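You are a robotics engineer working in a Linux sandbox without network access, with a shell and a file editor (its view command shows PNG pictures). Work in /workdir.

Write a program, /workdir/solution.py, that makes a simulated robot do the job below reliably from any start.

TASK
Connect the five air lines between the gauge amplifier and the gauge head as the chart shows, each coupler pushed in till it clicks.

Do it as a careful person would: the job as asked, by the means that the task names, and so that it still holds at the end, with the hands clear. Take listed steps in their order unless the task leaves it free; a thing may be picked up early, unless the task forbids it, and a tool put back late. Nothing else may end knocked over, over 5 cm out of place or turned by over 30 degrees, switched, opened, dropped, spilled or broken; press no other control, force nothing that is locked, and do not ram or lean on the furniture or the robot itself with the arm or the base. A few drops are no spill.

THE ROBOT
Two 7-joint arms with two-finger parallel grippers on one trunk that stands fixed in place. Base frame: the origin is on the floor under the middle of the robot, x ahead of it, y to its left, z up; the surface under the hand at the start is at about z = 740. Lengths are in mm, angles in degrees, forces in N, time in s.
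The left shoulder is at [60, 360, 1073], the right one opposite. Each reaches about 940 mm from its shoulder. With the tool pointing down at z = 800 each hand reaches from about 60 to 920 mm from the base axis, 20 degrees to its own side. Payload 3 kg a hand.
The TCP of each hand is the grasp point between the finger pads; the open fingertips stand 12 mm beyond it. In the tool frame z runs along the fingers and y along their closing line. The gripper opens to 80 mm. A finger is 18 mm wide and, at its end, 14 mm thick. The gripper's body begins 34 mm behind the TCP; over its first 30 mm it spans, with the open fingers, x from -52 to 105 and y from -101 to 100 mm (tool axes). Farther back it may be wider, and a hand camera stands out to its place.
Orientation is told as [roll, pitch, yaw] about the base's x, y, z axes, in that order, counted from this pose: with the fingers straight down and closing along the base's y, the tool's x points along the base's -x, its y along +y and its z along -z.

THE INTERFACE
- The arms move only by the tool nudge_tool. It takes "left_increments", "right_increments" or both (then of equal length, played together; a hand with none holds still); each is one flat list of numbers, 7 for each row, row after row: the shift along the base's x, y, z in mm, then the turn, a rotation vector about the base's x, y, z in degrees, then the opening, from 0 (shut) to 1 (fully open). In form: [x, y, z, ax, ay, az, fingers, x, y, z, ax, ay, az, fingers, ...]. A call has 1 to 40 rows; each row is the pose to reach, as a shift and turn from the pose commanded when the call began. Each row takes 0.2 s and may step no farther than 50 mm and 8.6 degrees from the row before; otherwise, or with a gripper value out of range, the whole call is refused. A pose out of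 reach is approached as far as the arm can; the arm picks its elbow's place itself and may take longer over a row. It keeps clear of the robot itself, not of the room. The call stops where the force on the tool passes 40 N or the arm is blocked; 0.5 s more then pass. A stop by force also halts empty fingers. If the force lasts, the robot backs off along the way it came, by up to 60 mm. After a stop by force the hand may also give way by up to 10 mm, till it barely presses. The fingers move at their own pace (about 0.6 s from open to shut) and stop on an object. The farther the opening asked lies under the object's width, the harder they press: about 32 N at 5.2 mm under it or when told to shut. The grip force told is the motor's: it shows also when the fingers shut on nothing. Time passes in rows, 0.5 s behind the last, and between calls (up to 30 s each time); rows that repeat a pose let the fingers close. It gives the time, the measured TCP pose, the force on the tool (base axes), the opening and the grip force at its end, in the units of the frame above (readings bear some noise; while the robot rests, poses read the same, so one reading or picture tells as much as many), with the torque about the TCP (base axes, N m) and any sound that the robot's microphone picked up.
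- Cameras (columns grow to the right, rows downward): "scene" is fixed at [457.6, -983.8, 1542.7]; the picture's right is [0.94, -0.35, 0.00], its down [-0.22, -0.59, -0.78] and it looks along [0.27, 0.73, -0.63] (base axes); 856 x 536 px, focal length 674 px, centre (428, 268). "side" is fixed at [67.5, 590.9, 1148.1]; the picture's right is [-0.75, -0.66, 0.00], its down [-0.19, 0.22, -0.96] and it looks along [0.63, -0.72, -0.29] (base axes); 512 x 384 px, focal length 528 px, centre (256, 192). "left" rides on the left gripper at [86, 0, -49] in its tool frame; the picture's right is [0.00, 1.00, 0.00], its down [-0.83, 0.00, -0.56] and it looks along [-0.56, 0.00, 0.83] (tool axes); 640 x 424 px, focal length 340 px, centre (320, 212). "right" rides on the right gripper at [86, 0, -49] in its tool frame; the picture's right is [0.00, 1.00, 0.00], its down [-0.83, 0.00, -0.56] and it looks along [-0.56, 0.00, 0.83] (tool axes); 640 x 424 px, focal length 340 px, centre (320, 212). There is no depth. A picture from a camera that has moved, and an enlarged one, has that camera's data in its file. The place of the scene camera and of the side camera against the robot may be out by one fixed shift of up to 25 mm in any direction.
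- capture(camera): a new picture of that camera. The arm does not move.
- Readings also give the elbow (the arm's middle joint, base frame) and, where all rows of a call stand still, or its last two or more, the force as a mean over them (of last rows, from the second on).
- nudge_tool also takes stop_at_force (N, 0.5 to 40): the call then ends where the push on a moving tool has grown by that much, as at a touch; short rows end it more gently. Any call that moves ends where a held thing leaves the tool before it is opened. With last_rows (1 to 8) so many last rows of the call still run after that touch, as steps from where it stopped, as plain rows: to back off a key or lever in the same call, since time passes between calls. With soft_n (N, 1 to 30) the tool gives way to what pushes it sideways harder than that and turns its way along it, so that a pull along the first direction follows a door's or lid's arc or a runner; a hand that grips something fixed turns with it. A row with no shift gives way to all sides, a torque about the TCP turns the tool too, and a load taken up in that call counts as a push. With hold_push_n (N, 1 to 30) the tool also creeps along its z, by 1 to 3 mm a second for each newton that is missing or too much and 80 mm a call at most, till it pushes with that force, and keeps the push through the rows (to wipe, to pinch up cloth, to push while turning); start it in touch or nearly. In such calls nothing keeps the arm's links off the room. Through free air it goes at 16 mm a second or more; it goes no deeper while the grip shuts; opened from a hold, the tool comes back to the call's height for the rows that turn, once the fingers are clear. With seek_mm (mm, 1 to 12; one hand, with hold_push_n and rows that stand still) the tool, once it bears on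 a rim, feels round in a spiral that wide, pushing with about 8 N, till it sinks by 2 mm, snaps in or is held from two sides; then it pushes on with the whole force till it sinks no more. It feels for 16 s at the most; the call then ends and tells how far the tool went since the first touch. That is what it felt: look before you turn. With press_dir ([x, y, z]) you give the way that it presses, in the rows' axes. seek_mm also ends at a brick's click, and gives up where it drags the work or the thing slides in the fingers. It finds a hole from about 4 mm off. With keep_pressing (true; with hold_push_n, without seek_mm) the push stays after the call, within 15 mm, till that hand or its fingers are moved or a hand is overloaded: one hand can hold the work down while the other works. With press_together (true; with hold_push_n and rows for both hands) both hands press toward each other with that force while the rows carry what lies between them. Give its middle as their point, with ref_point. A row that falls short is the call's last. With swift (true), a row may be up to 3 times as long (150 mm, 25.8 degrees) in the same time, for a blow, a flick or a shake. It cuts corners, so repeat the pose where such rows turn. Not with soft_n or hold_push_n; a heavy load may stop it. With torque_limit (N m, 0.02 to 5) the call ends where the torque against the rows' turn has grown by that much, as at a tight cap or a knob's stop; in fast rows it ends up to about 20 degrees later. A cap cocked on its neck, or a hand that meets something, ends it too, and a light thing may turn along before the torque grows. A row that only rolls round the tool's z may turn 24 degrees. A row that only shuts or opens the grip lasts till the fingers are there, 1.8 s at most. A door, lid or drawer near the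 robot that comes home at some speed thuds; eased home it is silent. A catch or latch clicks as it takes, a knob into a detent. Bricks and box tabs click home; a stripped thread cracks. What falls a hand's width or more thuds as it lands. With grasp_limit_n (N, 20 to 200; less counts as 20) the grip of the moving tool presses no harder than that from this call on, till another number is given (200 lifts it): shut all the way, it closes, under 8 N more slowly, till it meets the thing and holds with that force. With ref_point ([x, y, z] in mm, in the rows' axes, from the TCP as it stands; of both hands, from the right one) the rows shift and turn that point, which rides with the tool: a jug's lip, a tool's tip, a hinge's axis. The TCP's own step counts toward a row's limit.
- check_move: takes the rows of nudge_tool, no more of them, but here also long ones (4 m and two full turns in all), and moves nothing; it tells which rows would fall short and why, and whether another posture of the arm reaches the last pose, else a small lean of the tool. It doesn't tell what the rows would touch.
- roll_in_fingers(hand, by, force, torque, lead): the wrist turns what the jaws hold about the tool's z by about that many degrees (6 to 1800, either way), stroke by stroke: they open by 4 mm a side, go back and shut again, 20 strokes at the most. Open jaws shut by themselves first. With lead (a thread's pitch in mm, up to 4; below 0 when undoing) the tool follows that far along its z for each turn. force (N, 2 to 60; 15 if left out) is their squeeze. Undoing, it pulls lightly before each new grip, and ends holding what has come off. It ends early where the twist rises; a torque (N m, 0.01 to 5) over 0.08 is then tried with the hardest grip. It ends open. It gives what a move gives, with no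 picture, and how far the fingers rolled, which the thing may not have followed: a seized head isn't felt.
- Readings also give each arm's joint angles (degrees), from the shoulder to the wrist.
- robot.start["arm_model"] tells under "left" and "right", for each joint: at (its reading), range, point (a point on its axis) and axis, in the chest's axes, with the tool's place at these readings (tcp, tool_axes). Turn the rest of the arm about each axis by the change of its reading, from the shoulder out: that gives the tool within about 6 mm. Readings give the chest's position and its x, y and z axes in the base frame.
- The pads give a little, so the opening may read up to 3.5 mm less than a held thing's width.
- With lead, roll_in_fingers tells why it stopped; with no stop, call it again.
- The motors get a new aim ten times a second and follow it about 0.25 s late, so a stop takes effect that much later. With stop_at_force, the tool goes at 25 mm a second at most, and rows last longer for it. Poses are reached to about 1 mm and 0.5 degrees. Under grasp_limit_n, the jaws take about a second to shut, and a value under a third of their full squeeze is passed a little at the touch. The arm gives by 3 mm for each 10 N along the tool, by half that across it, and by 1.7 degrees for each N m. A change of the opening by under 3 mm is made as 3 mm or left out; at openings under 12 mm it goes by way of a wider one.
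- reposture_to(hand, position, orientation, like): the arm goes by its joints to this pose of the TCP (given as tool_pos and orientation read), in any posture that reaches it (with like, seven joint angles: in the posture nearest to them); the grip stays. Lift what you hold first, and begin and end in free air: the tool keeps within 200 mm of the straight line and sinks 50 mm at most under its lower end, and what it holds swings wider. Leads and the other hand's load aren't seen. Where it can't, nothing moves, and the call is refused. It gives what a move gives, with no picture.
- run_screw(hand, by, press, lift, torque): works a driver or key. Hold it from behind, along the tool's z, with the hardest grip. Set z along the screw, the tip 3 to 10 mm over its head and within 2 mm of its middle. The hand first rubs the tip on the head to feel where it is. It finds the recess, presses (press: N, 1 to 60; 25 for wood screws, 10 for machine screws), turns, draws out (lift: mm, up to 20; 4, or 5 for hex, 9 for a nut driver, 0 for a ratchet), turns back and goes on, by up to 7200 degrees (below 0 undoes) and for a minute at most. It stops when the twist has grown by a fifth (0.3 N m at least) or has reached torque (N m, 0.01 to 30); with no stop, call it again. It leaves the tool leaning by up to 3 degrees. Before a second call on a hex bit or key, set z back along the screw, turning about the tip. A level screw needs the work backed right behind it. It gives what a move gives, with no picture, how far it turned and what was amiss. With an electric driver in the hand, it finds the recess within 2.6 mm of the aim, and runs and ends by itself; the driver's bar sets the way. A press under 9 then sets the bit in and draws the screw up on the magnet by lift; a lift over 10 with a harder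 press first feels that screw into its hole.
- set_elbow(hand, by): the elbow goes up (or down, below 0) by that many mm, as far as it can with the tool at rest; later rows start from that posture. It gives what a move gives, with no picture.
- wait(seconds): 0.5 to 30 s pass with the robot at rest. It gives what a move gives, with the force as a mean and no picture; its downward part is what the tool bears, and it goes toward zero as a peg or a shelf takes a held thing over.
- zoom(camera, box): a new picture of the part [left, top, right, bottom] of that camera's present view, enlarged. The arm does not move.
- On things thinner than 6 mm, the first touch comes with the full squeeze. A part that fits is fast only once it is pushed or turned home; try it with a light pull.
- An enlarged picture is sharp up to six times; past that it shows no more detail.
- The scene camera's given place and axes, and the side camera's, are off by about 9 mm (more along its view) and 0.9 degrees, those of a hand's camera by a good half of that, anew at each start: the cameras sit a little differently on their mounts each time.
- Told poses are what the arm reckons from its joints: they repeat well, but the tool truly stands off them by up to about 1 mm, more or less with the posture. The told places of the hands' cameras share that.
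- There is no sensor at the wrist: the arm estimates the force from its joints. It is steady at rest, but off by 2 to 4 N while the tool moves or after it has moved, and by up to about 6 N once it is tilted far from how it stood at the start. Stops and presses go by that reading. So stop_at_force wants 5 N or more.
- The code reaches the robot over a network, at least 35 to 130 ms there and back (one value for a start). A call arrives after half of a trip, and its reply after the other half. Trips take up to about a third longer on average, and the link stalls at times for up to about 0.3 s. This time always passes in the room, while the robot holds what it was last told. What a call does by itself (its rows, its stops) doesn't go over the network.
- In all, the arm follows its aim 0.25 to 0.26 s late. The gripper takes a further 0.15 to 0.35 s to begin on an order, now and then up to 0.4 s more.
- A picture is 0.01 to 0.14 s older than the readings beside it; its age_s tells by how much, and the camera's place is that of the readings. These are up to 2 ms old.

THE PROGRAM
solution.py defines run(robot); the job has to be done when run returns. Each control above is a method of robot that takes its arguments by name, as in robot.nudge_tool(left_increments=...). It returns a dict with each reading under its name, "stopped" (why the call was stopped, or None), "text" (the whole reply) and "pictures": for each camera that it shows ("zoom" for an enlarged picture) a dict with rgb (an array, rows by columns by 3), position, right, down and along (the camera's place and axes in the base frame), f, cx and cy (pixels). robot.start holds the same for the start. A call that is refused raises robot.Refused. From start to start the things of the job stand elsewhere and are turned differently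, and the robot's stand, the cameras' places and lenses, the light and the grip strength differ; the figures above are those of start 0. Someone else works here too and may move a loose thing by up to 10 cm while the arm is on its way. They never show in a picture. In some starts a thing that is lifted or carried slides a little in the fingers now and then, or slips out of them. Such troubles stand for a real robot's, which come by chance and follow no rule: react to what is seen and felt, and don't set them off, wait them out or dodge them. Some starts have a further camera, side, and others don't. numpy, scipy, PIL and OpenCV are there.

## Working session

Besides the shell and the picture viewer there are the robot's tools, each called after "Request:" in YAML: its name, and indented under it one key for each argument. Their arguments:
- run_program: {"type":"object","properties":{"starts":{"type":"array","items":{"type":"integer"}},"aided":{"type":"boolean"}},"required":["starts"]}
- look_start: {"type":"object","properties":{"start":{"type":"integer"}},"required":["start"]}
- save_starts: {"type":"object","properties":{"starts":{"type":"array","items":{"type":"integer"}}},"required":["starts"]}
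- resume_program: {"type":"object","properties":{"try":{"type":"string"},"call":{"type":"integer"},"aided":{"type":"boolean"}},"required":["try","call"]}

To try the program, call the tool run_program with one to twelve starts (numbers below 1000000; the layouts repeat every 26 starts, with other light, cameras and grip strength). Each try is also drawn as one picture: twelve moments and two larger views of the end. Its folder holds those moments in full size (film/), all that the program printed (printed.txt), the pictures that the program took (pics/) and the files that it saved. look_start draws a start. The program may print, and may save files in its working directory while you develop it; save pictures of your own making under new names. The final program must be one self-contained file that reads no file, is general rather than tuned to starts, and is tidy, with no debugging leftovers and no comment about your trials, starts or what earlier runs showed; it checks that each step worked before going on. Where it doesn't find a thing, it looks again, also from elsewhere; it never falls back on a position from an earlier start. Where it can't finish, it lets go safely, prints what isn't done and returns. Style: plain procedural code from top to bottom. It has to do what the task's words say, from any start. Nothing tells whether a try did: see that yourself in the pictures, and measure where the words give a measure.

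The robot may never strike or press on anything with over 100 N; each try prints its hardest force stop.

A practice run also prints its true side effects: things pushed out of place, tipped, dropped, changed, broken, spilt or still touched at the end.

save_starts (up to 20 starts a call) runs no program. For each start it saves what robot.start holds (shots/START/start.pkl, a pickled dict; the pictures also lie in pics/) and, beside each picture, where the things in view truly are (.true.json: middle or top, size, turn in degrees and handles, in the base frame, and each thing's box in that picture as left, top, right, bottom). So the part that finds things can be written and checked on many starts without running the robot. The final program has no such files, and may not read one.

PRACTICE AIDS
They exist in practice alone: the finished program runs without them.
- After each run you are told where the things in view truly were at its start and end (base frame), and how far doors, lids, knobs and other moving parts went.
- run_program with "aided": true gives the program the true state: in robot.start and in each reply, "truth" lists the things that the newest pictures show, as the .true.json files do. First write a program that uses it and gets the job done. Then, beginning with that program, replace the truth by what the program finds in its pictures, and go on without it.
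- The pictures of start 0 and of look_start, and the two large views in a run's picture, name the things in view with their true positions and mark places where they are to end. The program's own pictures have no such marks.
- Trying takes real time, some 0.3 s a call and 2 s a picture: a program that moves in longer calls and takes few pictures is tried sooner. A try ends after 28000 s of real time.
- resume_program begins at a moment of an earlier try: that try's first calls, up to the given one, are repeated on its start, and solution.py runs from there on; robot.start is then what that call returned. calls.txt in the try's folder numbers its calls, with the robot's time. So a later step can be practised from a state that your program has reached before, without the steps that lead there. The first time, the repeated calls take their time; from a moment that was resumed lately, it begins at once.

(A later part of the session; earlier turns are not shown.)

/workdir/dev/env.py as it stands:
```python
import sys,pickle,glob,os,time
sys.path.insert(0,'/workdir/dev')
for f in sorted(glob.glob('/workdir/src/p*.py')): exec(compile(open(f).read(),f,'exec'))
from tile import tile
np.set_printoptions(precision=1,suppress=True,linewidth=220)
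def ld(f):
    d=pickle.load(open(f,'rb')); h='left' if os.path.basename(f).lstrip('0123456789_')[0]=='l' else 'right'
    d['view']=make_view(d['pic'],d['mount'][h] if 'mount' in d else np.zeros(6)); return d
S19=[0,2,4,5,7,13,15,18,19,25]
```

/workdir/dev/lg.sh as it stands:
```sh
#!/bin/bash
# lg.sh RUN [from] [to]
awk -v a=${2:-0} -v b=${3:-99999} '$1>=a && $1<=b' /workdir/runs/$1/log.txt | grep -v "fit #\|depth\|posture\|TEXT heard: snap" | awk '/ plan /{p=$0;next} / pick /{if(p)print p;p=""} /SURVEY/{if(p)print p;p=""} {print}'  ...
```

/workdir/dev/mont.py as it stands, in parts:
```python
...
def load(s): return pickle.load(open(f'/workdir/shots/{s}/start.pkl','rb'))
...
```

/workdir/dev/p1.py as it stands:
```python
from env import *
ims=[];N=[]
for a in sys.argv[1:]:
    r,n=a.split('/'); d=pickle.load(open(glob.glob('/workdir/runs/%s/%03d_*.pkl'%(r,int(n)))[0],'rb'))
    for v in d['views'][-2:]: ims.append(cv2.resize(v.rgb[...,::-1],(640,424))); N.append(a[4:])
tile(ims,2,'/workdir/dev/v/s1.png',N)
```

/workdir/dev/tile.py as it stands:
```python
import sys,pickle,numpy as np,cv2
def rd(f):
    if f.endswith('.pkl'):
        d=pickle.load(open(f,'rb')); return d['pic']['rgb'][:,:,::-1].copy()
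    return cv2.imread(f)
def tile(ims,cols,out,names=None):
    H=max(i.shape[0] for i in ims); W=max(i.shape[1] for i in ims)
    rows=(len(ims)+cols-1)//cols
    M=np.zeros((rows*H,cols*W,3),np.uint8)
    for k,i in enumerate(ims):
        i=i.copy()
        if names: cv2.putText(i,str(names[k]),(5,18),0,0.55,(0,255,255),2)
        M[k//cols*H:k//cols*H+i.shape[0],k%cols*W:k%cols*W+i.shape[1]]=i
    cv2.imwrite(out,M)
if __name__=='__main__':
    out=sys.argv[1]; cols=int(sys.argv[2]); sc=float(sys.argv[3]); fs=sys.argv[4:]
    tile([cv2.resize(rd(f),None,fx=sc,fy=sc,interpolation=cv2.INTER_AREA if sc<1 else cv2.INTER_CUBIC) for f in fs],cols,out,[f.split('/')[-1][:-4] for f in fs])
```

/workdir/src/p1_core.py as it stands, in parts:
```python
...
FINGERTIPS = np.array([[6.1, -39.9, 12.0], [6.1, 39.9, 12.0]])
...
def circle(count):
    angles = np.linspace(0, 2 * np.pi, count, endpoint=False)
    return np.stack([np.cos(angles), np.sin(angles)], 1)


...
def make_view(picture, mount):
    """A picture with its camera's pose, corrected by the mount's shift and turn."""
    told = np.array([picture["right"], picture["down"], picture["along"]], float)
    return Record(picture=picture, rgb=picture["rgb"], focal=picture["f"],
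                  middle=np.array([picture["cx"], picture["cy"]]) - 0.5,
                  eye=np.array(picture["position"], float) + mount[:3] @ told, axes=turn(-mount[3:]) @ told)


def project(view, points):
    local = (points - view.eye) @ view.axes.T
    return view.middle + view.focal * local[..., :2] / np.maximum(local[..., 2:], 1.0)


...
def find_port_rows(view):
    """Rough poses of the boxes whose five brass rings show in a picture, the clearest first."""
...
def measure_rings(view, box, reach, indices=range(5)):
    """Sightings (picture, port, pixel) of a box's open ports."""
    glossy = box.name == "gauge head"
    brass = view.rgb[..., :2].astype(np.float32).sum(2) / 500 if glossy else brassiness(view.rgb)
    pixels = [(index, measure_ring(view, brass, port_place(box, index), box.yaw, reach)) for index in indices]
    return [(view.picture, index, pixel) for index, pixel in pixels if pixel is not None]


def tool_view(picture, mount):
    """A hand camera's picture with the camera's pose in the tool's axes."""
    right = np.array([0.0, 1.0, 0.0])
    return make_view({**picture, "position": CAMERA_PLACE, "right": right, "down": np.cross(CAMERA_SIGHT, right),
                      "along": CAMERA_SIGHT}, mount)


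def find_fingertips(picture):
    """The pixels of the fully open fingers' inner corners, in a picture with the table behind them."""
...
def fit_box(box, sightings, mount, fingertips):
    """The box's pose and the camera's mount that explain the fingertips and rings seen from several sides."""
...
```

View /workdir/dev/v/s1.png

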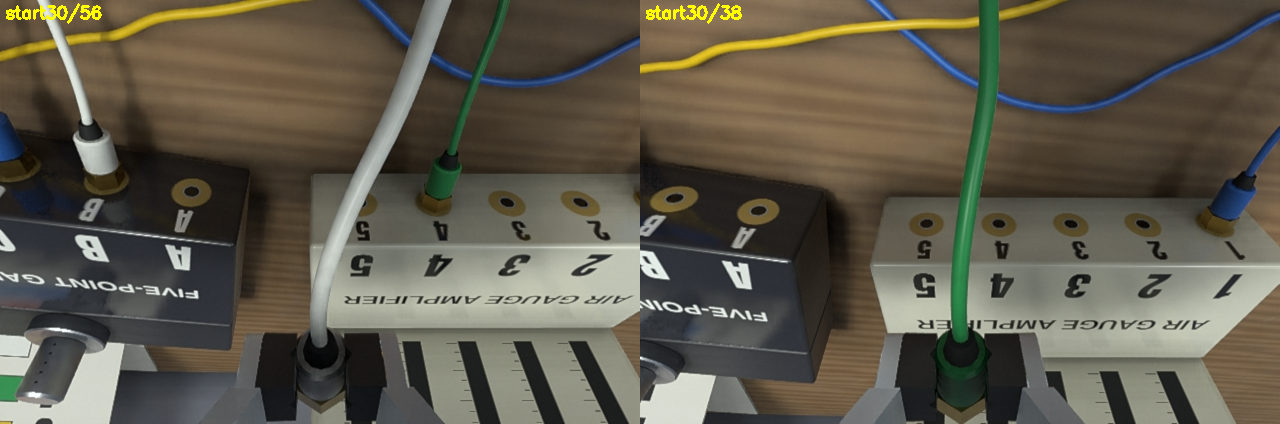

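```bash
cd /workdir; W=170 dev/lg.sh 023_start33 0 250; echo; W=170 dev/lg.sh 023_start39 0 330
```

```text
 18.6 box head True [ 705.3 -163.2 773.1] -2.7 -0.8
 31.9 box amp True [726.6 100.3 767.5] -2.7 0.1
 35.6 chart [('b', 0, 2), ('r', 1, 4), ('y', 2, 0), ('g', 3, 3), ('w', 4, 1)]
 37.7 SURVEY #1 call 30 0 in; b(604,-225,-97) b(698,321,82) g(637,180,89) g(622,-373,-97) r(468,224,89) r(482,-333,-90) w(566,162,105) w(693,-382,-82) y(725,188,82) y(777
 44.9 plan right sleeve rpy [ 0. -1. 97.] z 754.2 open 26 cost 20 
 49.7 pick yellow width 13.7 z 754.8
 57.8 hold True [ 589.5 -299.2 788.7] [12.9 8. -6.3] 13.8
 59.5 hold True [ 574.9 -303.5 790. ] [14.4 10.7 -6.7] 13.8
 61.3 hold True [ 559.9 -307.9 788.7] [14.2 11.3 -6.3] 13.8
 63.0 hold True [ 544.3 -310.9 788.3] [14.4 13.3 -4.4] 13.8
 64.6 hold True [ 529.4 -314.7 788.8] [13.4 12.9 -2.1] 13.8
 66.1 hold True [ 515.5 -317.9 788.1] [12.3 11.8 -4.2] 13.9
 67.9 hold True [ 500.3 -321.2 788.7] [12.4 12.2 -2.8] 13.9
 69.4 hold True [ 486.5 -324.2 788.2] [11.4 13.8 -1.9] 13.9
 71.2 hold True [ 471.3 -327.6 788.9] [11.6 12.6 -2.4] 13.9
 75.1 STOP call 50 stopped in row 7 (right hand): F changed by as much as was asked; the commanded [(([ 543. , -322.2, 758.1]), ([0.5, 1.3, 1. ]))]
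 79.8 LAID yellow [ 543.1 -322.8 787.8]
 79.8 HAULED yellow
 96.0 box head True [ 656. -191.5 772.5] -1.3 -0.2
 98.2 SURVEY #4 call 67 0 in; b(579,-225,-105) b(698,320,82) g(641,177,82) g(624,-377,-90) r(468,224,89) r(482,-333,-90) w(691,-377,-67) w(566,162,105) y(507,-363,-127) y
 106.0 plan right sleeve rpy [-11. 1. 115.] z 757.9 open 26 cost 39 
 111.1 pick white width 13.7 z 758.1
 136.7 STOP call 87 stopped in row 7 (right hand): F changed by as much as was asked; the commanded [(([ 568.4, -378.8, 758.9]), ([0.7, 1.4, 0.6]))]
 141.5 LAID white [ 568.4 -378.7 788.6]
 141.5 HAULED white
 160.8 box head True [ 656.1 -191.6 772.1] -1.2 1.0
 162.9 SURVEY #7 call 105 0 in; b(575,-223,-105) b(699,320,82) g(638,180,89) g(624,-376,-90) r(468,224,89) r(482,-332,-90) w(575,152,105) w(568,-392,-105) y(507,-364,-112
 162.9 plan None
 166.2 SURVEY #8 call 108 0 in; b(575,-223,-105) b(702,321,75) g(639,180,82) g(622,-376,-90) r(468,224,89) r(482,-332,-90) w(568,-391,-105) w(573,152,105) y(507,-364,-112
 166.2 plan None
 169.4 SURVEY #9 call 111 0 in; b(575,-223,-105) b(699,320,82) g(642,179,82) g(624,-376,-90) r(468,224,89) r(482,-332,-90) w(575,152,105) w(568,-391,-105) y(507,-364,-112
 169.4 plan None
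 172.4 SURVEY #10 call 114 0 in; b(575,-223,-105) b(698,320,82) g(643,179,82) g(624,-376,-90) r(468,224,89) r(482,-332,-90) w(575,152,105) w(568,-391,-105) y(507,-364,-11
 187.7 RAKED right [ 600.9 -184.4 754.8]
 172.4 plan right body rpy [ 0. -8. 30.] z 757.7 open 42 cost 76 
 190.7 SURVEY #11 call 123 0 in; b(502,-219,-97) b(695,296,75) g(638,179,89) g(624,-376,-90) r(468,224,89) r(482,-332,-90) w(568,-393,-105) w(575,152,105) y(507,-364,-112
 197.8 plan left body rpy [ 1. -1. 38.] z 757.5 open 42 cost 66 
 203.7 pick green width 13.7 z 757.3
 212.9 LAID green [600.9 233.7 787.6]
 216.9 SURVEY #14 call 137 0 in; b(500,-218,-105) b(698,297,67) g(598,250,89) g(625,-305,-97) r(468,224,89) r(482,-332,-90) w(568,-393,-105) w(573,154,105) y(507,-364,-11
 223.4 plan left sleeve rpy [ 0. -6. 75.] z 753.7 open 26 cost 2 proper
 228.5 pick blue width 13.8 z 754.2
 236.5 port #17 blue amp True [726.6 100.1 767.5]
 236.5 grip 13.8 (([-9.8, -0.3, 6.8]), 5.7)

 19.9 box amp True [780.3 190. 767.9] 2.7 0.1
 34.0 box head True [767.2 -75. 772.3] 1.1 0.5
 38.1 chart [('b', 0, 2), ('r', 1, 4), ('y', 2, 0), ('g', 3, 3), ('w', 4, 1)]
 40.9 SURVEY #1 call 30 0 in; b(745,255,97) b(785,-299,-90) g(588,260,89) g(554,-295,-97) r(542,356,89) r(510,-199,-97) w(618,416,89) w(610,-141,-90) y(700,-129,-90) y(73
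 48.2 plan right sleeve rpy [ 0. -0. 96.] z 754.5 open 26 cost 20 
 53.3 pick blue width 13.8 z 754.3
 67.3 hold True [ 609.1 -233.6 786.9] [ 5.2 8.4 -1.7] 13.8
 69.1 hold True [ 593.2 -239.8 786.7] [ 6.2 12.3 -2.2] 13.8
 70.9 hold True [ 579.4 -244.5 787. ] [ 7. 11.7 -0.9] 13.8
 72.7 hold True [ 564.4 -249.4 786.9] [ 6.2 10.5 -1. ] 13.8
 74.5 hold True [ 550.1 -253.1 787. ] [ 6.9 11.7 -1. ] 13.8
 76.3 hold True [ 536. -257.8 786.5] [ 6.5 11.3 -0.9] 13.8
 78.1 hold True [ 520.5 -261.5 786.9] [ 7.3 10. -1.4] 13.8
 79.7 hold True [ 507. -265.8 786.6] [ 7.7 10. -2.1] 13.8
 81.5 hold True [ 492.3 -270.1 786.4] [ 8.9 10.4 -2. ] 13.8
 83.3 hold True [ 478.1 -274.5 787.3] [ 8.5 8.9 -2. ] 13.8
 92.2 LAID blue [ 496.9 -291.8 784. ]
 92.2 HAULED blue
 110.3 box head True [ 737.3 -137.9 770.8] 20.6 0.6
 112.5 SURVEY #4 call 72 0 in; b(496,-294,-120) b(739,187,75) g(588,261,89) g(554,-293,-97) r(542,356,89) r(510,-197,-97) w(618,416,89) w(606,-140,-97) y(698,-149,-75) y(
 129.2 RAKED left [746.6 146.8 754.8]
 129.2 TEXT heard: thud
 112.5 plan None
 132.3 SURVEY #5 call 81 0 in; b(503,-280,-127) b(597,175,119) g(588,260,89) g(554,-293,-97) r(542,356,89) r(510,-197,-97) w(610,-141,-90) w(618,416,89) y(696,-148,-82) y
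 138.9 plan left sleeve rpy [ 0. 3. 62.] z 753.6 open 26 cost 12 
 144.0 pick yellow width 13.5 z 752.8
 152.1 LAID yellow [679.4 378.8 784.7]
 156.3 SURVEY #8 call 95 0 in; b(503,-280,-127) b(597,175,119) g(588,260,89) g(554,-293,-97) r(542,356,89) r(510,-197,-97) w(618,416,89) w(610,-141,-90) y(696,-149,-82) y
 163.7 plan right sleeve rpy [ 16. -2. -81.] z 760.0 open 26 cost 39 
 168.9 pick yellow width 13.0 z 760.7
 175.4 STOP call 104 stopped in row 7 (right hand): F changed by as much as was asked; the commanded [(([ 628.8, -243.2, 761. ]), ([-0.8, -0.8, 0.7]))]
 180.2 LAID yellow [ 628.4 -244.1 790.6]
 186.3 SURVEY #11 call 110 0 in; b(503,-278,-127) b(597,175,119) g(588,260,89) g(554,-293,-97) r(542,356,89) r(510,-197,-97) w(618,416,89) w(610,-141,-90) y(677,298,82) y
 193.3 plan left sleeve rpy [ -6. -10. 87.] z 756.9 open 26 cost 25 
 199.2 pick yellow width 13.5 z 756.8
 209.2 LAID yellow [676.7 378.7 787.6]
 215.2 SURVEY #14 call 125 0 in; b(503,-278,-127) b(598,174,119) g(588,260,89) g(554,-293,-97) r(542,356,89) r(510,-197,-97) w(618,416,89) w(610,-141,-90) y(642,-163,-90)
 231.0 RAKED right [ 656.6 -120.6 754.8]
 215.2 plan right body rpy [ 0. 12. 135.] z 758.2 open 42 cost 78 
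 237.0 SURVEY #15 call 137 0 in; b(491,-267,-112) b(597,175,119) g(588,260,89) g(556,-291,-90) r(542,356,89) r(513,-200,-97) w(618,416,89) w(553,-128,-120) y(679,356,75) 
 243.9 plan left sleeve rpy [ 0. 3. 84.] z 753.3 open 26 cost 13 
 249.0 pick yellow width 13.5 z 753.0
 259.4 LAID yellow [676.8 438.7 785.4]
 263.0 SURVEY #18 call 151 0 in; b(491,-269,-120) b(598,174,119) g(588,260,89) g(554,-290,-90) r(544,356,89) r(510,-197,-97) w(618,416,89) w(555,-130,-112) y(587,-94,-105
 270.7 plan left sleeve rpy [ -0. -1. -107.] z 756.8 open 26 cost 18 
 275.8 pick yellow width 13.5 z 756.7
 286.8 LAID yellow [ 607.9 -197.5 787.9]
 291.0 SURVEY #21 call 165 0 in; b(491,-270,-120) b(599,174,119) g(588,260,89) g(556,-291,-90) r(542,356,89) r(511,-197,-97) w(555,-128,-120) w(618,416,89) y(668,341,75) 
 298.8 plan left sleeve rpy [ -0. -10. 90.] z 754.5 open 26 cost 2 proper
 303.9 pick white width 13.8 z 754.0
 320.1 port #24 white amp True [780.3 189.9 767.9]
 320.1 grip 13.8 (([-11. , 0.7, 6.3]), 11.8)
```

```bash
cd /workdir; ls runs/023_start26/pics | head -30; cd dev; python3 p1.py 023_start33/1 023_start39/1 023_start30/1
```

```text
000_left.json
000_left.png
000_right.json
000_right.png
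000_scene.json
000_scene.png
000_side.json
000_side.png
002_left.json
002_left.png
003_right.json
003_right.png
005_left.json
005_left.png
006_right.json
006_right.png
009_left.json
009_left.png
012_left.json
012_left.png
014_left.json
014_left.png
016_left.json
016_left.png
021_left.json
021_left.png
022_right.json
022_right.png
024_left.json
024_left.png
```

View /workdir/dev/v/s1.png

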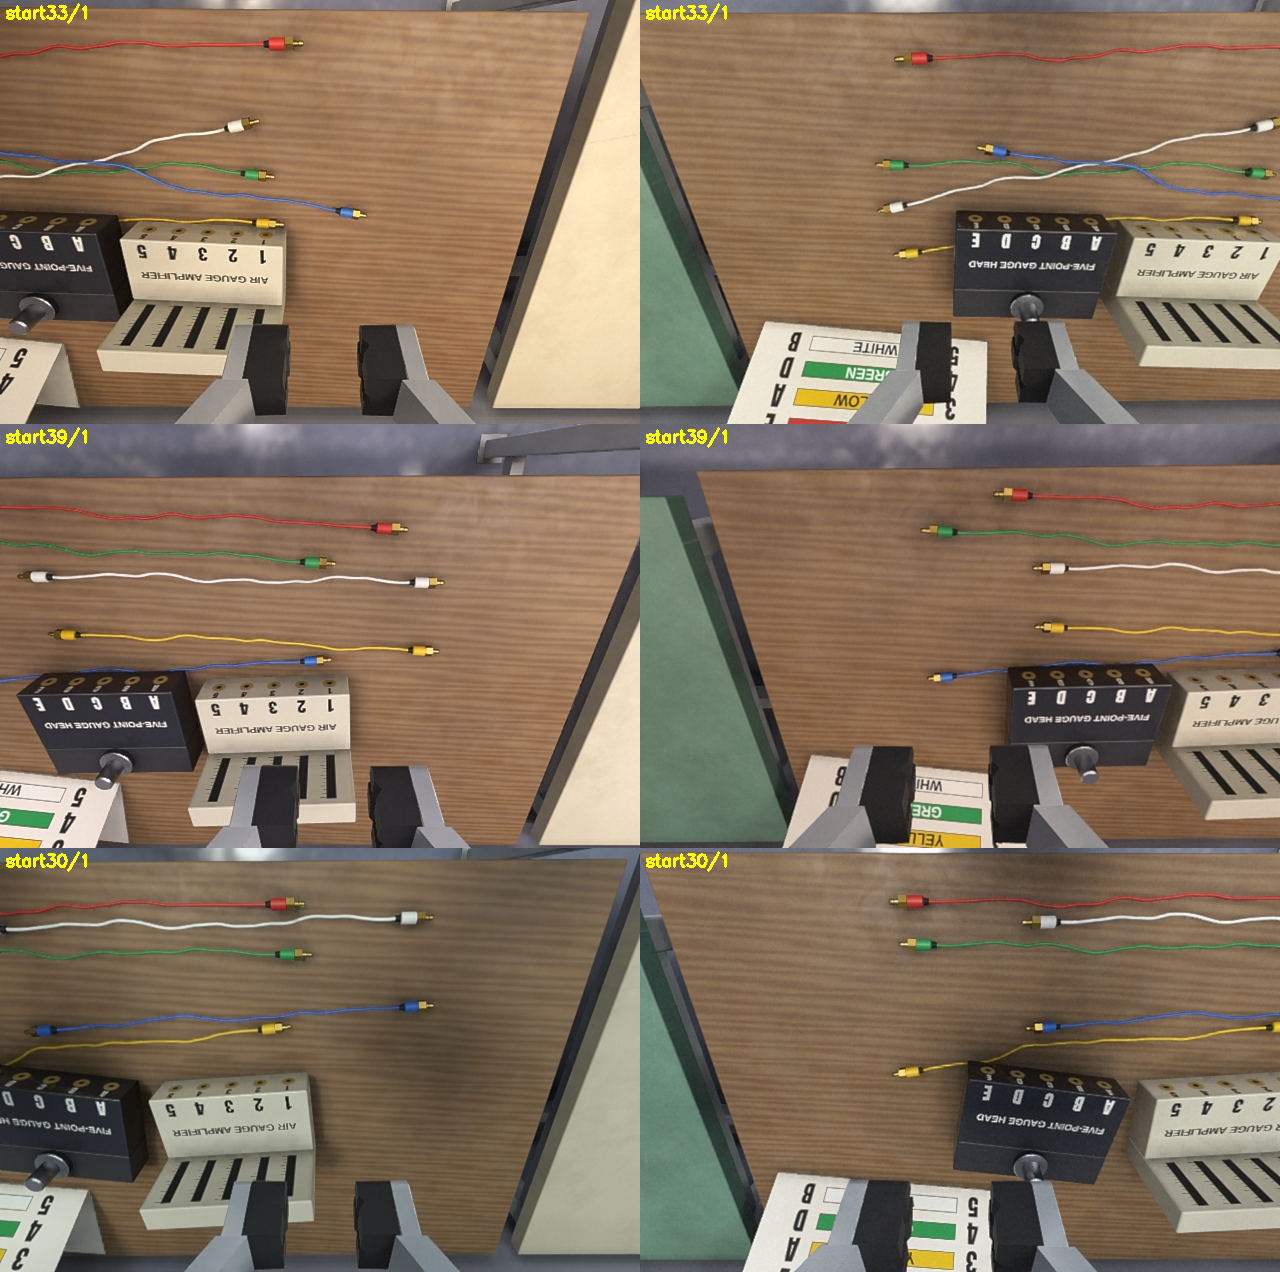

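```bash
cd /workdir; W=165 dev/lg.sh 023_start31 0 215; echo; W=165 dev/lg.sh 023_start41 0 75; echo;  W=165 dev/lg.sh 023_start51 0 130; echo; W=165 dev/lg.sh 023_start45 0 345 | grep -v "hold\|grip"
```

```text
 19.1 box head True [ 740.2 -184.4 769. ] 0.1 0.0
 33.4 box amp True [779.2 81.8 771.4] 1.9 -0.7
 37.2 chart [('b', 0, 2), ('r', 1, 4), ('y', 2, 0), ('g', 3, 3), ('w', 4, 1)]
 42.3 SURVEY #1 call 33 0 in; b(706,-184,-112) b(837,355,75) g(616,-432,-90) g(650,125,89) r(465,-352,-90) r(476,202,89) w(576,-301,-105) w(663,251,82) y(728,-414,-8
 49.9 plan left sleeve rpy [ 0. -1. -103.] z 754.4 open 26 cost 20 
 54.9 pick blue width 13.8 z 753.4
 87.4 LAID blue [499.9 304.3 783.5]
 87.4 HAULED blue
 105.4 box amp True [778.7 82.1 767. ] 1.8 -0.9
 107.5 SURVEY #4 call 72 0 in; b(490,309,135) b(710,-144,-90) g(652,126,82) g(614,-431,-97) r(465,-352,-90) r(475,202,89) w(578,-301,-97) w(657,250,82) y(671,134,105
 123.6 RAKED left [694.9 100.3 754.8]
 107.5 plan None
 126.8 SURVEY #5 call 81 0 in; b(690,-120,-59) b(488,309,142) g(579,120,105) g(593,-428,-97) r(465,-352,-90) r(475,202,89) w(577,-297,-97) w(655,244,59) y(614,151,75
 133.5 plan right sleeve rpy [ -0. 10. -87.] z 754.5 open 26 cost 14 
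 138.5 pick yellow width 13.5 z 754.7
 145.7 LAID yellow [ 700.8 -378.7 783.9]
 149.7 SURVEY #8 call 95 0 in; b(686,-124,-67) b(489,308,142) g(579,120,105) g(593,-428,-97) r(465,-352,-90) r(474,202,89) w(577,-297,-97) w(655,244,59) y(615,150,75
 159.2 TEXT right hand out of reach, approached as far as the arm can: row 22 (row 22: joint 7 at its end (1 is at the shoulder); short by 1.0 mm and 8.0 degrees)
 164.6 TEXT right hand out of reach, approached as far as the arm can: row 1 (row 1: joint 7 at its end (1 is at the shoulder); short by 4.0 mm and 3.0 degrees)
 166.8 TEXT right hand out of reach, approached as far as the arm can: row 1 (row 1: joint 7 at its end (1 is at the shoulder); short by 3.0 mm and 0.0 degrees)
 159.2 plan right sleeve rpy [ 11. 0. -68.] z 761.6 open 26 cost 36 
 167.5 pick blue None
 167.5 TEXT right hand out of reach, approached as far as the arm can: row 1 (row 1: joint 7 at its end (1 is at the shoulder); short by 31.0 mm and 0.0 degrees)
 185.5 SURVEY #11 call 111 0 in; b(678,-128,-67) b(486,309,142) g(591,-428,-97) g(578,119,105) r(478,201,89) r(464,-352,-90) w(577,-298,-97) w(658,245,59) y(701,-392
 193.2 TEXT right hand out of reach, approached as far as the arm can: row 22 (row 22: joint 7 at its end (1 is at the shoulder); short by 1.0 mm and 7.0 degrees)
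 199.4 TEXT right hand out of reach, approached as far as the arm can: row 1 (row 1: joint 7 at its end (1 is at the shoulder); short by 4.0 mm and 2.0 degrees)
 202.3 TEXT right hand out of reach, approached as far as the arm can: row 1 (row 1: joint 7 at its end (1 is at the shoulder); short by 9.0 mm and 0.0 degrees)
 193.2 plan right sleeve rpy [ 11. 1. -69.] z 761.6 open 26 cost 36 
 203.0 pick blue None
 203.0 TEXT right hand out of reach, approached as far as the arm can: row 1 (row 1: joint 7 at its end (1 is at the shoulder); short by 32.0 mm and 0.0 degrees)

 20.0 box head True [ 739. -135. 768.4] 0.1 0.4
 34.2 box amp True [741.6 110.1 770.9] 10.4 0.5
 38.3 chart [('b', 0, 2), ('r', 1, 4), ('y', 2, 0), ('g', 3, 3), ('w', 4, 1)]
 40.5 SURVEY #1 call 30 0 in; b(618,349,89) b(635,-207,-82) g(639,-340,-82) g(513,195,89) r(484,-205,-90) r(540,346,89) w(557,-331,-97) w(597,213,105) y(675,-176,-97
 40.5 plan left sleeve rpy [-11. 0. 75.] z 757.7 open 26 cost 31 
 45.5 pick yellow None
 48.9 SURVEY #2 call 35 0 in; b(618,348,89) b(634,-205,-82) g(639,-340,-82) g(513,195,89) r(484,-205,-90) r(541,346,82) w(557,-329,-97) w(597,213,105) y(675,-176,-97
 48.9 plan left sleeve rpy [-11. 0. 75.] z 757.7 open 26 cost 31 
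 53.9 pick yellow None
 57.3 SURVEY #3 call 40 0 in; b(634,-207,-82) b(615,347,97) g(639,-340,-82) g(513,195,89) r(484,-205,-90) r(543,345,82) w(557,-330,-97) w(597,213,105) y(675,-176,-97
 57.3 plan left sleeve rpy [-11. 0. 83.] z 757.7 open 26 cost 31 
 62.2 pick yellow None
 65.8 SURVEY #4 call 45 0 in; b(634,-207,-82) b(618,348,89) g(639,-340,-82) g(513,195,89) r(484,-206,-90) r(541,346,82) w(557,-330,-97) w(597,213,105) y(675,-176,-97

 18.4 box head True [ 741. -185.3 768.8] -0.1 0.5
 32.2 box amp True [762.6 74.4 771.7] 14.2 1.1
 36.0 chart [('b', 0, 2), ('r', 1, 4), ('y', 2, 0), ('g', 3, 3), ('w', 4, 1)]
 38.2 SURVEY #1 call 30 0 in; b(649,-429,-97) b(694,125,89) g(522,298,112) g(522,-241,-97) r(472,276,89) r(462,-280,-90) w(554,-336,-90) w(510,215,97) y(811,294,75) 
 45.7 plan left sleeve rpy [ 0. -0. -101.] z 754.8 open 26 cost 20 
 50.5 pick yellow width 13.8 z 755.3
 58.5 hold True [603.9 186.5 787.3] [ 9.6 -2.5 -2.4] 13.9
 60.3 hold True [587.2 186.9 787.1] [10.2 -3.4 -2.4] 13.9
 62.0 hold True [571.9 188.2 787.5] [ 9.4 -5.4 -0.6] 13.9
 63.5 hold True [557.5 187.9 786.5] [ 9.4 -4.6 -0.8] 13.9
 65.3 hold True [541.9 187.5 786.9] [ 9.8 -6.1 -0.6] 13.9
 66.8 hold True [527.6 188.2 787.2] [11.2 -7.4 -1.1] 13.9
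 82.6 STOP call 52 stopped in row 7 (left hand): F changed by as much as was asked; the commanded p [(([596.6, 273.9, 758.5]), ([ 0.9, -1.4, 2.5]))]
 87.5 LAID yellow [596.8 274. 787.8]
 87.5 HAULED yellow
 104.7 box amp True [752.3 85.4 768. ] 14.7 -0.1
 106.8 SURVEY #4 call 69 0 in; b(649,-429,-97) b(628,116,119) g(522,298,112) g(523,-241,-97) r(474,274,89) r(462,-280,-90) w(554,-336,-90) w(510,215,97) y(712,-208,-
 122.9 RAKED right [ 725.5 -167.6 754.8]
 106.8 plan right hose rpy [ 0. 0. 23.] z 752.8 open 24 cost 153 
 125.8 SURVEY #5 call 78 0 in; b(628,118,112) b(649,-429,-97) g(522,298,112) g(523,-241,-97) r(474,274,89) r(462,-280,-90) w(510,215,97) w(554,-336,-90) y(588,283,11

 19.3 box head True [ 703.4 -234.3 772.1] -0.7 0.1
 33.7 box amp True [719.2 28.5 767.1] -1.6 0.4
 37.6 chart [('b', 0, 2), ('r', 1, 4), ('y', 2, 0), ('g', 3, 3), ('w', 4, 1)]
 39.8 SURVEY #1 call 30 0 in; b(705,250,82) b(604,-300,-105) g(549,64,97) g(576,-490,-90) r(485,-392,-90) r(498,165,89) w(606,258,89) w(538,-295,-112) y(660,95,89) y
 47.2 plan right sleeve rpy [-0. 1. 95.] z 753.6 open 26 cost 20 
 52.4 pick yellow width 13.9 z 753.6
 83.4 LAID yellow [ 525.6 -453.5 784.3]
 83.4 HAULED yellow
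 100.9 box head True [ 701.4 -233. 768.5] -1.1 0.2
 105.2 SURVEY #4 call 69 0 in; b(705,250,82) b(604,-299,-97) g(552,65,89) g(578,-492,-90) r(486,-392,-90) r(498,165,89) w(607,258,89) w(538,-296,-112) y(522,-468,-10
 113.3 plan right sleeve rpy [ 6. 11. -100.] z 760.8 open 26 cost 32 
 119.0 pick blue width 13.3 z 760.8
 130.6 LAID blue [ 643.4 -408. 790.7]
 134.6 SURVEY #7 call 83 0 in; b(689,134,82) b(643,-421,-97) g(552,65,89) g(578,-492,-90) r(486,-392,-90) r(498,165,89) w(606,258,89) w(538,-296,-112) y(522,-468,-10
 141.9 plan left sleeve rpy [-16. -1. 81.] z 759.2 open 21 cost 44 
 147.1 pick blue width 13.3 z 758.5
 157.1 LAID blue [675.1 213.2 790.1]
 161.1 SURVEY #10 call 97 0 in; b(646,-331,-90) b(676,227,89) g(551,66,97) g(578,-491,-90) r(486,-392,-90) r(498,166,89) w(606,258,89) w(538,-296,-112) y(521,-468,-1
 168.7 plan right sleeve rpy [ 16. -2. -93.] z 760.0 open 26 cost 40 
 173.7 pick blue width 13.0 z 760.1
 183.7 LAID blue [ 627.8 -408. 790.4]
 187.9 SURVEY #13 call 111 0 in; b(679,135,82) b(632,-422,-90) g(551,64,97) g(578,-491,-90) r(486,-392,-90) r(498,167,89) w(607,258,89) w(538,-296,-112) y(520,-468,-
 194.8 plan left sleeve rpy [-16. -2. 86.] z 759.4 open 21 cost 43 
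 200.3 pick blue width 13.3 z 759.6
 210.5 LAID blue [663.2 212.5 789.9]
 216.7 SURVEY #16 call 126 0 in; b(633,-329,-97) b(666,227,89) g(551,66,97) g(578,-490,-90) r(486,-392,-90) r(498,165,89) w(606,258,89) w(538,-296,-112) y(521,-468,-
 224.1 plan right sleeve rpy [ 6. 18. -92.] z 761.6 open 26 cost 34 
 229.8 pick blue width 11.0 z 765.2
 229.8 STOP call 134 stopped in row 1 (right hand): the held thing left the tool; the commanded pose is now the measured [(([ 635.6, -319.4, 769.5]), ([-0.1, -0.3, -
 233.9 LAID blue [ 636.3 -320.3 800. ]
 237.9 SURVEY #19 call 139 0 in; b(666,227,89) b(636,-331,-97) g(551,64,97) g(578,-492,-90) r(486,-392,-90) r(498,167,89) w(607,258,89) w(538,-296,-112) y(521,-464,-
 254.8 RAKED left [674.3 15.2 754.8]
 237.9 plan None
 258.2 SURVEY #20 call 148 0 in; b(663,214,59) b(637,-323,-82) g(552,65,89) g(578,-492,-90) r(486,-392,-90) r(498,165,89) w(607,256,82) w(539,-296,-112) y(578,59,89)
 264.4 plan left sleeve rpy [-6. 10. 60.] z 757.0 open 26 cost 27 
 269.8 pick blue width 13.6 z 756.7
 280.9 LAID blue [547.4 228.2 788.4]
 285.1 SURVEY #23 call 162 0 in; b(546,240,105) b(633,-308,-82) g(551,64,97) g(578,-490,-90) r(484,-392,-90) r(498,166,89) w(607,256,82) w(539,-294,-112) y(580,59,89
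 301.0 RAKED right [ 640.8 -267.3 754.8]
 285.1 plan right hose rpy [ 0. 0. -40.] z 752.8 open 24 cost 124 
 304.0 SURVEY #24 call 171 0 in; b(560,-312,-90) b(548,238,105) g(552,65,89) g(578,-488,-82) r(486,-392,-90) r(498,165,89) w(607,256,82) w(528,-297,-97) y(578,57,89)
 311.7 plan left sleeve rpy [ 0. -19. 81.] z 755.1 open 26 cost 5 proper
 316.8 pick white width 13.6 z 755.3
 332.4 port #27 white amp False [720.6 72.1 767.1]
 337.4 port #28 white amp True [719.8 27.8 767.1]
```

```bash
cd /workdir; W=175 dev/lg.sh 023_start51 250 560 | grep -v "grip"; echo; grep -m2 SURVEY runs/023_start41/log.txt; grep -m3 "fit #" runs/023_start41/log.txt; cd dev; python3 p1.py 023_start41/1 023_start51/41; python3 tile.py v/c1.png 2 1 ../runs/023_start26/pics/0{09,12,14,16}_left.png
```

```text
 251.6 SURVEY #18 call 142 2 in; b(629,48,105) b(659,-447,-45) g(522,298,112) g(523,-241,-97) r(474,274,89) r(462,-280,-90) w(510,215,97) w(556,-335,-82)
 258.1 plan right sleeve rpy [ 0. -7. -46.] z 754.4 open 26 cost 1 proper
 263.0 pick blue width 13.9 z 754.6
 276.6 port #21 blue head True [ 740.6 -185.2 768.8]
 294.7 PLUG blue head True
 300.7 SURVEY #23 call 166 3 in; b(637,52,105) g(522,297,112) g(522,-239,-97) r(474,274,89) r(462,-280,-90) w(510,215,97) w(532,-334,-90)
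 308.0 plan right sleeve rpy [ -0. -1. 101.] z 753.7 open 26 cost 12 
 312.9 pick blue width 13.9 z 754.3
 325.6 LAID blue [596.2 198. 785.5]
 329.8 SURVEY #26 call 180 3 in; b(593,211,97) g(522,297,112) g(525,-241,-90) r(474,274,89) r(463,-280,-90) w(510,215,97) w(534,-336,-90)
 337.1 plan left sleeve rpy [-0. -6. 95.] z 753.6 open 26 cost 1 proper
 342.0 pick blue width 13.8 z 753.6
 349.8 port #29 blue amp True [752.5 84.5 768. ]
 375.0 PLUG blue amp True
 380.8 SURVEY #31 call 207 4 in; g(522,298,112) g(522,-239,-97) r(474,274,89) r(462,-280,-90) w(510,215,97) w(531,-335,-97)
 388.0 plan right sleeve rpy [ -0. -6. -92.] z 754.4 open 26 cost 1 proper
 392.9 pick white width 13.8 z 753.9
 405.7 port #34 white head False [ 740.7 -229.1 768.8]
 410.6 port #35 white head True [ 741.1 -185.2 768.8]
 426.9 PLUG white head True
 432.9 SURVEY #37 call 232 5 in; g(522,297,112) g(524,-241,-90) r(474,274,89) r(462,-280,-90) w(509,235,105)
 443.1 plan left sleeve rpy [ -0. -13. 104.] z 754.5 open 26 cost 3 proper
 448.0 pick white width 13.8 z 754.1
 463.9 port #40 white amp True [756.8 88.8 768. ]
 485.3 PLUG white amp False
 485.3 STOP call 253 stopped in row 2 (left hand): F changed by as much as was asked; the commanded p [(([725.7, 4.1, 799.3]), ([ -2.1, -0.1, -14.4]))]
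 486.9 hold True [725.7 4.1 799.3] [ -2.1 -0.1 -14.4] 14.3
 486.9 STOP call 254 stopped in row 2 (left hand): the held thing left the tool; the commanded pose is now the measured o [(([711.5, 21. , 807. ]), ([ 1. , -0.8, 0.8]))]
 488.5 hold False [711.5 21. 807. ] [ 1. -0.8 0.8] 0.0
 488.5 hold False [711.5 21. 807. ] [ 1. -0.8 0.8] 0.0
 491.1 LAID white [711.4 20.9 836.6]
 497.2 SURVEY #42 call 260 5 in; g(522,297,112) g(524,-241,-90) r(474,274,89) r(462,-280,-90) w(737,22,7)
 506.2 STOP call 264 stopped in row 8 (left hand): F changed by as much as was asked; the commanded p [(([615.6, 13.4, 758.3]), ([ 1.9, -2.1, 1.9]))]
 510.8 RAKED left [639.2 15.9 754.8]
 497.2 plan left hose rpy [ 0. 0. -2.] z 752.8 open 16 cost 88 
 513.9 SURVEY #43 call 269 5 in; g(522,297,112) g(524,-241,-90) r(474,274,89) r(462,-280,-90) w(734,-2,0)
 517.9 plan left sleeve rpy [ 0. -8. 2.] z 757.8 open 26 cost 20 
 520.3 pick white None
 523.9 SURVEY #46 call 276 5 in; g(524,-240,-90) g(523,299,112) r(474,274,89) r(462,-280,-90) w(734,-2,0)
 528.0 plan left sleeve rpy [ 0. -9. 2.] z 757.8 open 26 cost 20 
 530.8 pick white None
 534.4 SURVEY #49 call 283 5 in; g(522,298,112) g(524,-241,-90) r(474,274,89) r(462,-280,-90) w(734,-2,0)
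 538.4 plan left sleeve rpy [-0. -8. 3.] z 757.7 open 26 cost 20 
 541.1 pick white None
 544.7 SURVEY #52 call 290 5 in; g(522,297,112) g(524,-241,-90) r(474,274,89) r(462,-280,-90) w(734,-2,0)
 548.7 plan left sleeve rpy [ 0. -8. 3.] z 757.8 open 26 cost 20 
 551.2 pick white None
 554.8 SURVEY #55 call 297 5 in; g(522,297,112) g(524,-241,-90) r(474,274,89) r(462,-280,-90) w(733,0,7)

  40.5 SURVEY #1 call 30 0 in; b(618,349,89|0.9) b(635,-207,-82|0.8) g(639,-340,-82|0.9) g(513,195,89|0.7) r(484,-205,-90|0.8) r(540,346,89|0.8) w(557,-331,-97|1.0) w(597,213,105|0.8) y(675,-176,-97|1.1) y(682,-132,75|0.5)
  48.9 SURVEY #2 call 35 0 in; b(618,348,89|0.8) b(634,-205,-82|0.8) g(639,-340,-82|0.9) g(513,195,89|0.7) r(484,-205,-90|0.8) r(541,346,82|0.7) w(557,-329,-97|1.0) w(597,213,105|0.8) y(675,-176,-97|1.1) y(682,-132,75|0.5)
  71.5   fit #5 1 yellow [ 674.7 -177.4  747.7] d [ 1.  -0.3  0.2] c 0.86 err [-0.5 -0.4  0.7] yaw -1 tilt -0/0
  74.1   fit #6 2 yellow [ 674.7 -177.5  748.6] d [ 0.1 -0.   0.9] c 0.84 err [-0.4 -0.4  1.6] yaw -0 tilt 1/0
 100.0   fit #8 1 yellow [ 676.3 -177.8  747.7] d [-1.6 -0.6  0.2] c 0.90 err [-0.1 -0.7  0.7] yaw 0 tilt -0/0
```

View /workdir/dev/v/c1.png

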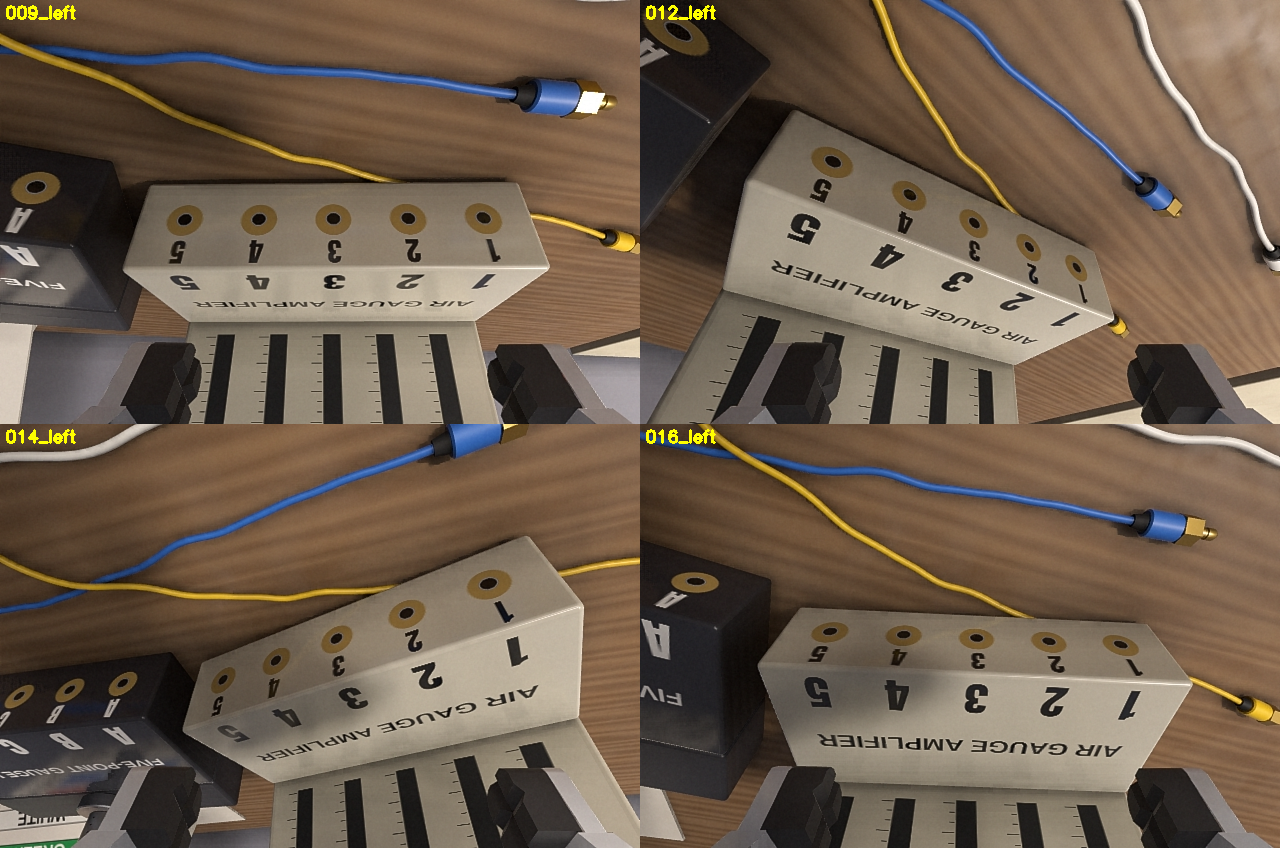

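```bash
cd /workdir; awk '$1>=463 && $1<=486' runs/023_start51/log.txt | cut -c1-170; cd dev; cat > m1.py <<'EOF'
from env import *
import json
def pic(run,n):
    f=glob.glob('/workdir/runs/%s/pics/%03d_*.png'%(run,n))[0]; j=json.load(open(f[:-3]+'json'))
    return j,cv2.imread(f)[...,::-1].copy()
if __name__=='__main__':
    j,im=pic('023_start26',2); print(j)
EOF
python3 m1.py
```

```text
 463.9   port #40 white amplifier True [756.8  88.8 768. ]
 463.9   fit #41 hand white [743.3 -32.3 872.8] d [-1.2  1.   0.1] c 0.95 err [-2.7  0.4 -1.1] yaw -0 tilt 1/2
 463.9   grip 13.8 (array([-9.5, -1. ,  6.5]), 13.8)
 470.5    depth 5.2 [-6.6  3.4 -0.6] 13.8
 472.8    depth 0.8 [-10.6   0.8   0.1] 13.8
 475.2    depth -2.4 [-10.8  -0.8  -0.7] 13.8
 477.5    depth -4.7 [-12.5  -3.4  -0.8] 13.9
 479.9    depth -6.5 [-13.5  -5.7   0.7] 13.9
 482.2    depth -9.4 [-10.9  -7.4  -3.3] 13.9
 485.3  PLUG white amplifier False
 485.3    STOP call 253 stopped in row 2 (left hand): the force on the tool changed by as much as was asked; the commanded p [(array([725.7,   4.1, 799.3]), array([ -2.1,
{'position': [513.5, 299.0, 1107.2], 'right': [-0.0021, 1.0, -0.0012], 'down': [0.9993, 0.0021, 0.0386], 'along': [0.0386, -0.0011, -0.9993], 'f': 340.0, 'cx': 320.0, 'cy': 212.0, 'age_s': 0.04}
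```

```bash
cd /workdir; cat > dev/pu.py <<'EOF'
import sys,glob,re
for f in sorted(glob.glob('/workdir/runs/%s/log.txt'%sys.argv[1])):
    out=[];D=[];p=''
    for l in open(f):
        if 'posture' in l: p=re.sub(r"[ '\[\]]|eft|ight",'',l[l.find('['):].strip()) if '[' in l else 'None'
        if ' depth ' in l: D.append(l.split()[2])
        if 'heard: snap' in l: D.append('*')
        if 'PLUG' in l:
            w=l.split(); out.append('%s%s %s %s%s'%(w[2][0],w[3][0],'' if p.endswith(',-8,0,12') else p,' '.join(D),'' if 'True' in l else ' FAIL')); D=[]
    print(f.split('/')[-2],' | '.join(out))
EOF
python3 dev/pu.py '023*'; cd dev; cat > m1.py <<'EOF'
from env import *
import json
def pic(run,n):
    f=glob.glob('/workdir/runs/%s/pics/%03d_*.png'%(run,n))[0]; j=json.load(open(f[:-3]+'json'))
    return dict(j,rgb=cv2.imread(f)[...,::-1].copy())
if __name__=='__main__':
  ims=[]
  for run in sorted(glob.glob('/workdir/runs/02[23]*')):
    run=os.path.basename(run); row=[]
    for n in (2,3):
        p=pic(run,n); t=find_fingertips(p); row.append((t-project(tool_view(p,np.zeros(6)),FINGERTIPS)).ravel())
        if 'start26' in run or 'start41' in run:
            im=cv2.resize(p['rgb'][290:400,130:510,::-1],None,fx=3,fy=3,interpolation=cv2.INTER_CUBIC)
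            for q in t: cv2.circle(im,tuple(((q-[130,290]+.5)*3).astype(int)),4,(0,0,255),1)
            ims.append(im)
    print(run,*row)
  tile(ims,1,'v/c1.png')
  box=Record(name='amplifier',face=np.array([778,-34,768.]),yaw=10.5,slope=0); m=np.zeros(6); S=[]; T=find_fingertips(pic('023_start26',2))
  for n in (9,12,14,16):
    v=make_view(pic('023_start26',n),np.zeros(6)); 
    if not S: box=next(r for r in find_port_rows(v) if r.name=='amplifier')
    s=measure_rings(v,box,10); S+=s
    if S: box,m,miss=fit_box(box,S,m,T); print(n,len(s),box.face,box.yaw,m,miss)
EOF
python3 m1.py
```

```text
023_start26 
023_start30 ba  6.5 4.9 3.3 * 1.5 0.6 | bg  6.8 4.8 3.0 * 0.7 0.7 | ga  6.9 5.9 5.0 3.9 2.7 * 1.0 0.9 | gg  6.7 4.5 3.1 2.3 * 0.5 0.3 | wg  7.1 5.8 5.0 3.4 * 1.4 1.2 | wa l,-15,-9,12 10.3 7.3 6.6 6.2 5.5 5.0 4.5 4.4 4.2 4.1 3.8 3.6 3.4 FAIL | wa l,-15,-9,12 7.2 4.5 * 1.2 -0.4 | rg  5.8 4.5 3.8 2.7 1.6 * -0.6 -0.9 | ra  6.7 5.1 3.7 2.8 * 1.0 0.8
023_start31 yg  7.2 5.4 4.5 3.2 * 1.6 1.0 | ya  13.1 7.0 5.3 4.0 2.6 * 1.3 0.6 | wa l,-21,-9,12 6.6 4.2 2.8 2.1 1.4 0.4 -1.4 * -2.9 -4.2 | wg  6.4 4.6 * 2.5 1.4 | ba  9.5 6.3 4.6 3.5 2.7 1.4 -0.3 -1.0 -2.0 -3.5 -4.9 -7.0 -9.4 FAIL | gg  6.1 4.3 3.1 * 1.2 -0.0 | ga l,-8,3,9 4.8 2.6 2.1 1.8 1.4 0.4 -0.5 * -1.8 -2.7 | ra l,-8,-3,12  FAIL | ra l,-8,-3,12  FAIL
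023_start33 ba  6.3 4.3 2.8 0.4 * -1.2 -1.6 | bg  6.9 4.4 3.1 2.1 0.2 -0.8 * -2.9 -3.6 | ga  6.4 4.4 2.9 1.0 * -0.5 -1.0 | gg  6.5 4.3 3.0 1.4 -0.2 * -2.1 -4.1 | wa l,-15,-12,9 7.1 5.8 3.3 1.8 * 0.4 -0.8 | wg  7.1 4.7 2.9 1.2 -0.5 * -2.2 -3.2 | ra  6.4 3.9 2.4 * 0.2 -1.3 | yg  6.4 4.2 2.2 0.2 -1.4 -3.9 * -6.3 -7.8 | rg  7.0 3.9 0.8 -2.0 -3.3 * -6.9 -9.7
023_start39 wa l,-15,-9,12 8.4 5.8 * 2.6 1.8 | ga  6.3 4.6 * 2.2 0.6 | gg  5.5 2.9 1.6 -0.2 * -2.0 -3.1 | ra  6.8 4.9 3.5 * 1.8 0.4 | rg  5.4 3.0 1.3 -0.7 * -2.1 -2.3 | rg   FAIL | ya  7.0 3.5 * 1.5 1.4 | yg  5.6 3.1 0.5 -1.9 * -4.0 -4.5
023_start41 gg  5.9 4.2 2.6 * 0.2 0.0 | ga l,-15,-6,12  FAIL | ga l,-15,-6,12 14.1 6.7 5.2 2.9 * 0.9 0.6 | ba  6.5 4.8 4.0 3.0 1.8 * 0.2 -1.3 | bg  5.5 4.0 3.2 1.9 * 0.5 -0.3 | wa l,-15,-6,12 9.7 7.6 5.2 4.3 2.9 * 0.9 -0.1 | wg  6.7 4.6 * 2.2 0.9 | ra  7.2 5.6 4.1 2.8 1.9 * 0.6 -0.8 | rg  7.2 6.2 5.2 4.6 3.5 * 2.1 0.7 | ya   FAIL | ya   FAIL | ya   FAIL | ya   FAIL | ya   FAIL
023_start45 wa l,-21,0,12 9.6 7.4 5.9 * 3.3 2.4 | wg  5.9 4.4 3.9 2.6 1.5 * 0.1 -0.8 | yg  6.8 5.3 3.0 1.5 * -0.4 -1.8 | ya  7.2 5.8 4.1 * 1.9 1.5 | gg  6.3 4.6 3.3 1.9 0.6 * -1.6 -2.2 | ga l,-21,0,12 7.6 6.2 5.5 4.2 * 3.2 2.0 | ra  6.5 4.9 3.1 * 1.4 1.3 | rg  6.5 3.8 1.1 * -1.3 -2.7 | ba  7.0 5.9 5.2 4.6 3.6 2.4 * 0.9 0.4 | bg  6.2 4.4 3.3 1.9 * 0.5 -0.2
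023_start51 yg  6.7 5.0 3.6 2.2 0.5 * -1.0 -1.5 | ya  7.0 5.3 4.1 2.6 0.9 * -0.8 -1.5 | bg  6.5 4.7 3.0 1.3 * -0.5 -1.0 | ba  6.5 4.7 3.3 1.6 0.4 -1.7 -4.1 * -6.2 -10.1 | wg  6.8 5.4 3.4 * 1.4 0.4 | wa l,-15,-12,9 5.2 0.8 -2.4 -4.7 -6.5 -9.4 FAIL | gg  7.0 5.1 4.1 2.7 1.4 * -0.9 -1.3 | ga  6.1 4.2 2.3 0.6 * -1.2 -2.8 | ra  6.1 4.1 1.7 * -0.4 -0.9 | rg  7.3 5.3 3.9 1.8 * 0.2 -0.2
022_start0 [11.3  4.6 22.3  5.8] [  5.  -14.4  -5.4 -17.3]
022_start1 [-3.8 20.7 -3.4 21.7] [-3.4 15.9  4.1 14.8]
022_start15 [-5.7 -5.4 -5.6 -6.5] [ 3.1 10.6  8.3  7.8]
022_start23 [20.1  2.8 -1.3  1.7] [ 0.2 27.7  7.6 27.4]
023_start26 [35.6 13.4 36.6 18.9] [11.3 -2.4  3.  -2.3]
023_start30 [ 5.4  7.8 -3.7  7.7] [-26.7   6.6   7.1   9. ]
023_start31 [ 6.   6.6  1.  10.6] [-17.5   6.8   5.    3.6]
023_start33 [ 4.5 -1.4  3.9  0.4] [35.7 -3.1  9.3 -4.9]
023_start39 [ 9.4 15.8 19.8 16.7] [-19.   -2.3   2.3  -4.6]
023_start41 [ -9.6  -4.1 -12.5  -1.3] [ 10.7  -1.3 -12.9  -3.1]
023_start45 [ 12.5 -11.7  -5.4  -8.3] [ -0.6  -9.5   2.4 -10.4]
023_start51 [ -8.7 -17.3 -30.5 -18. ] [13.6 13.5  6.8 12.7]
9 5 [772.3 -40.  773.7] 11.765222272149927 [-9.8 -4.   0.1  0.2 -0.5 -0.9] 0.11581905531752243
12 5 [774.7 -35.5 774.6] 14.863692293726327 [-16.2  -4.9   2.4  -0.8   2.5  -2. ] 0.41109783177939324
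14 2 [775.7 -36.3 773.9] 14.255584359137135 [-14.4  -4.8   2.1  -0.7   1.7  -1.7] 0.5059159845454626
16 4 [776.3 -36.2 774.1] 13.308438207947209 [-12.5  -4.4   3.   -0.7   1.1  -1.5] 0.6703129045445291
```

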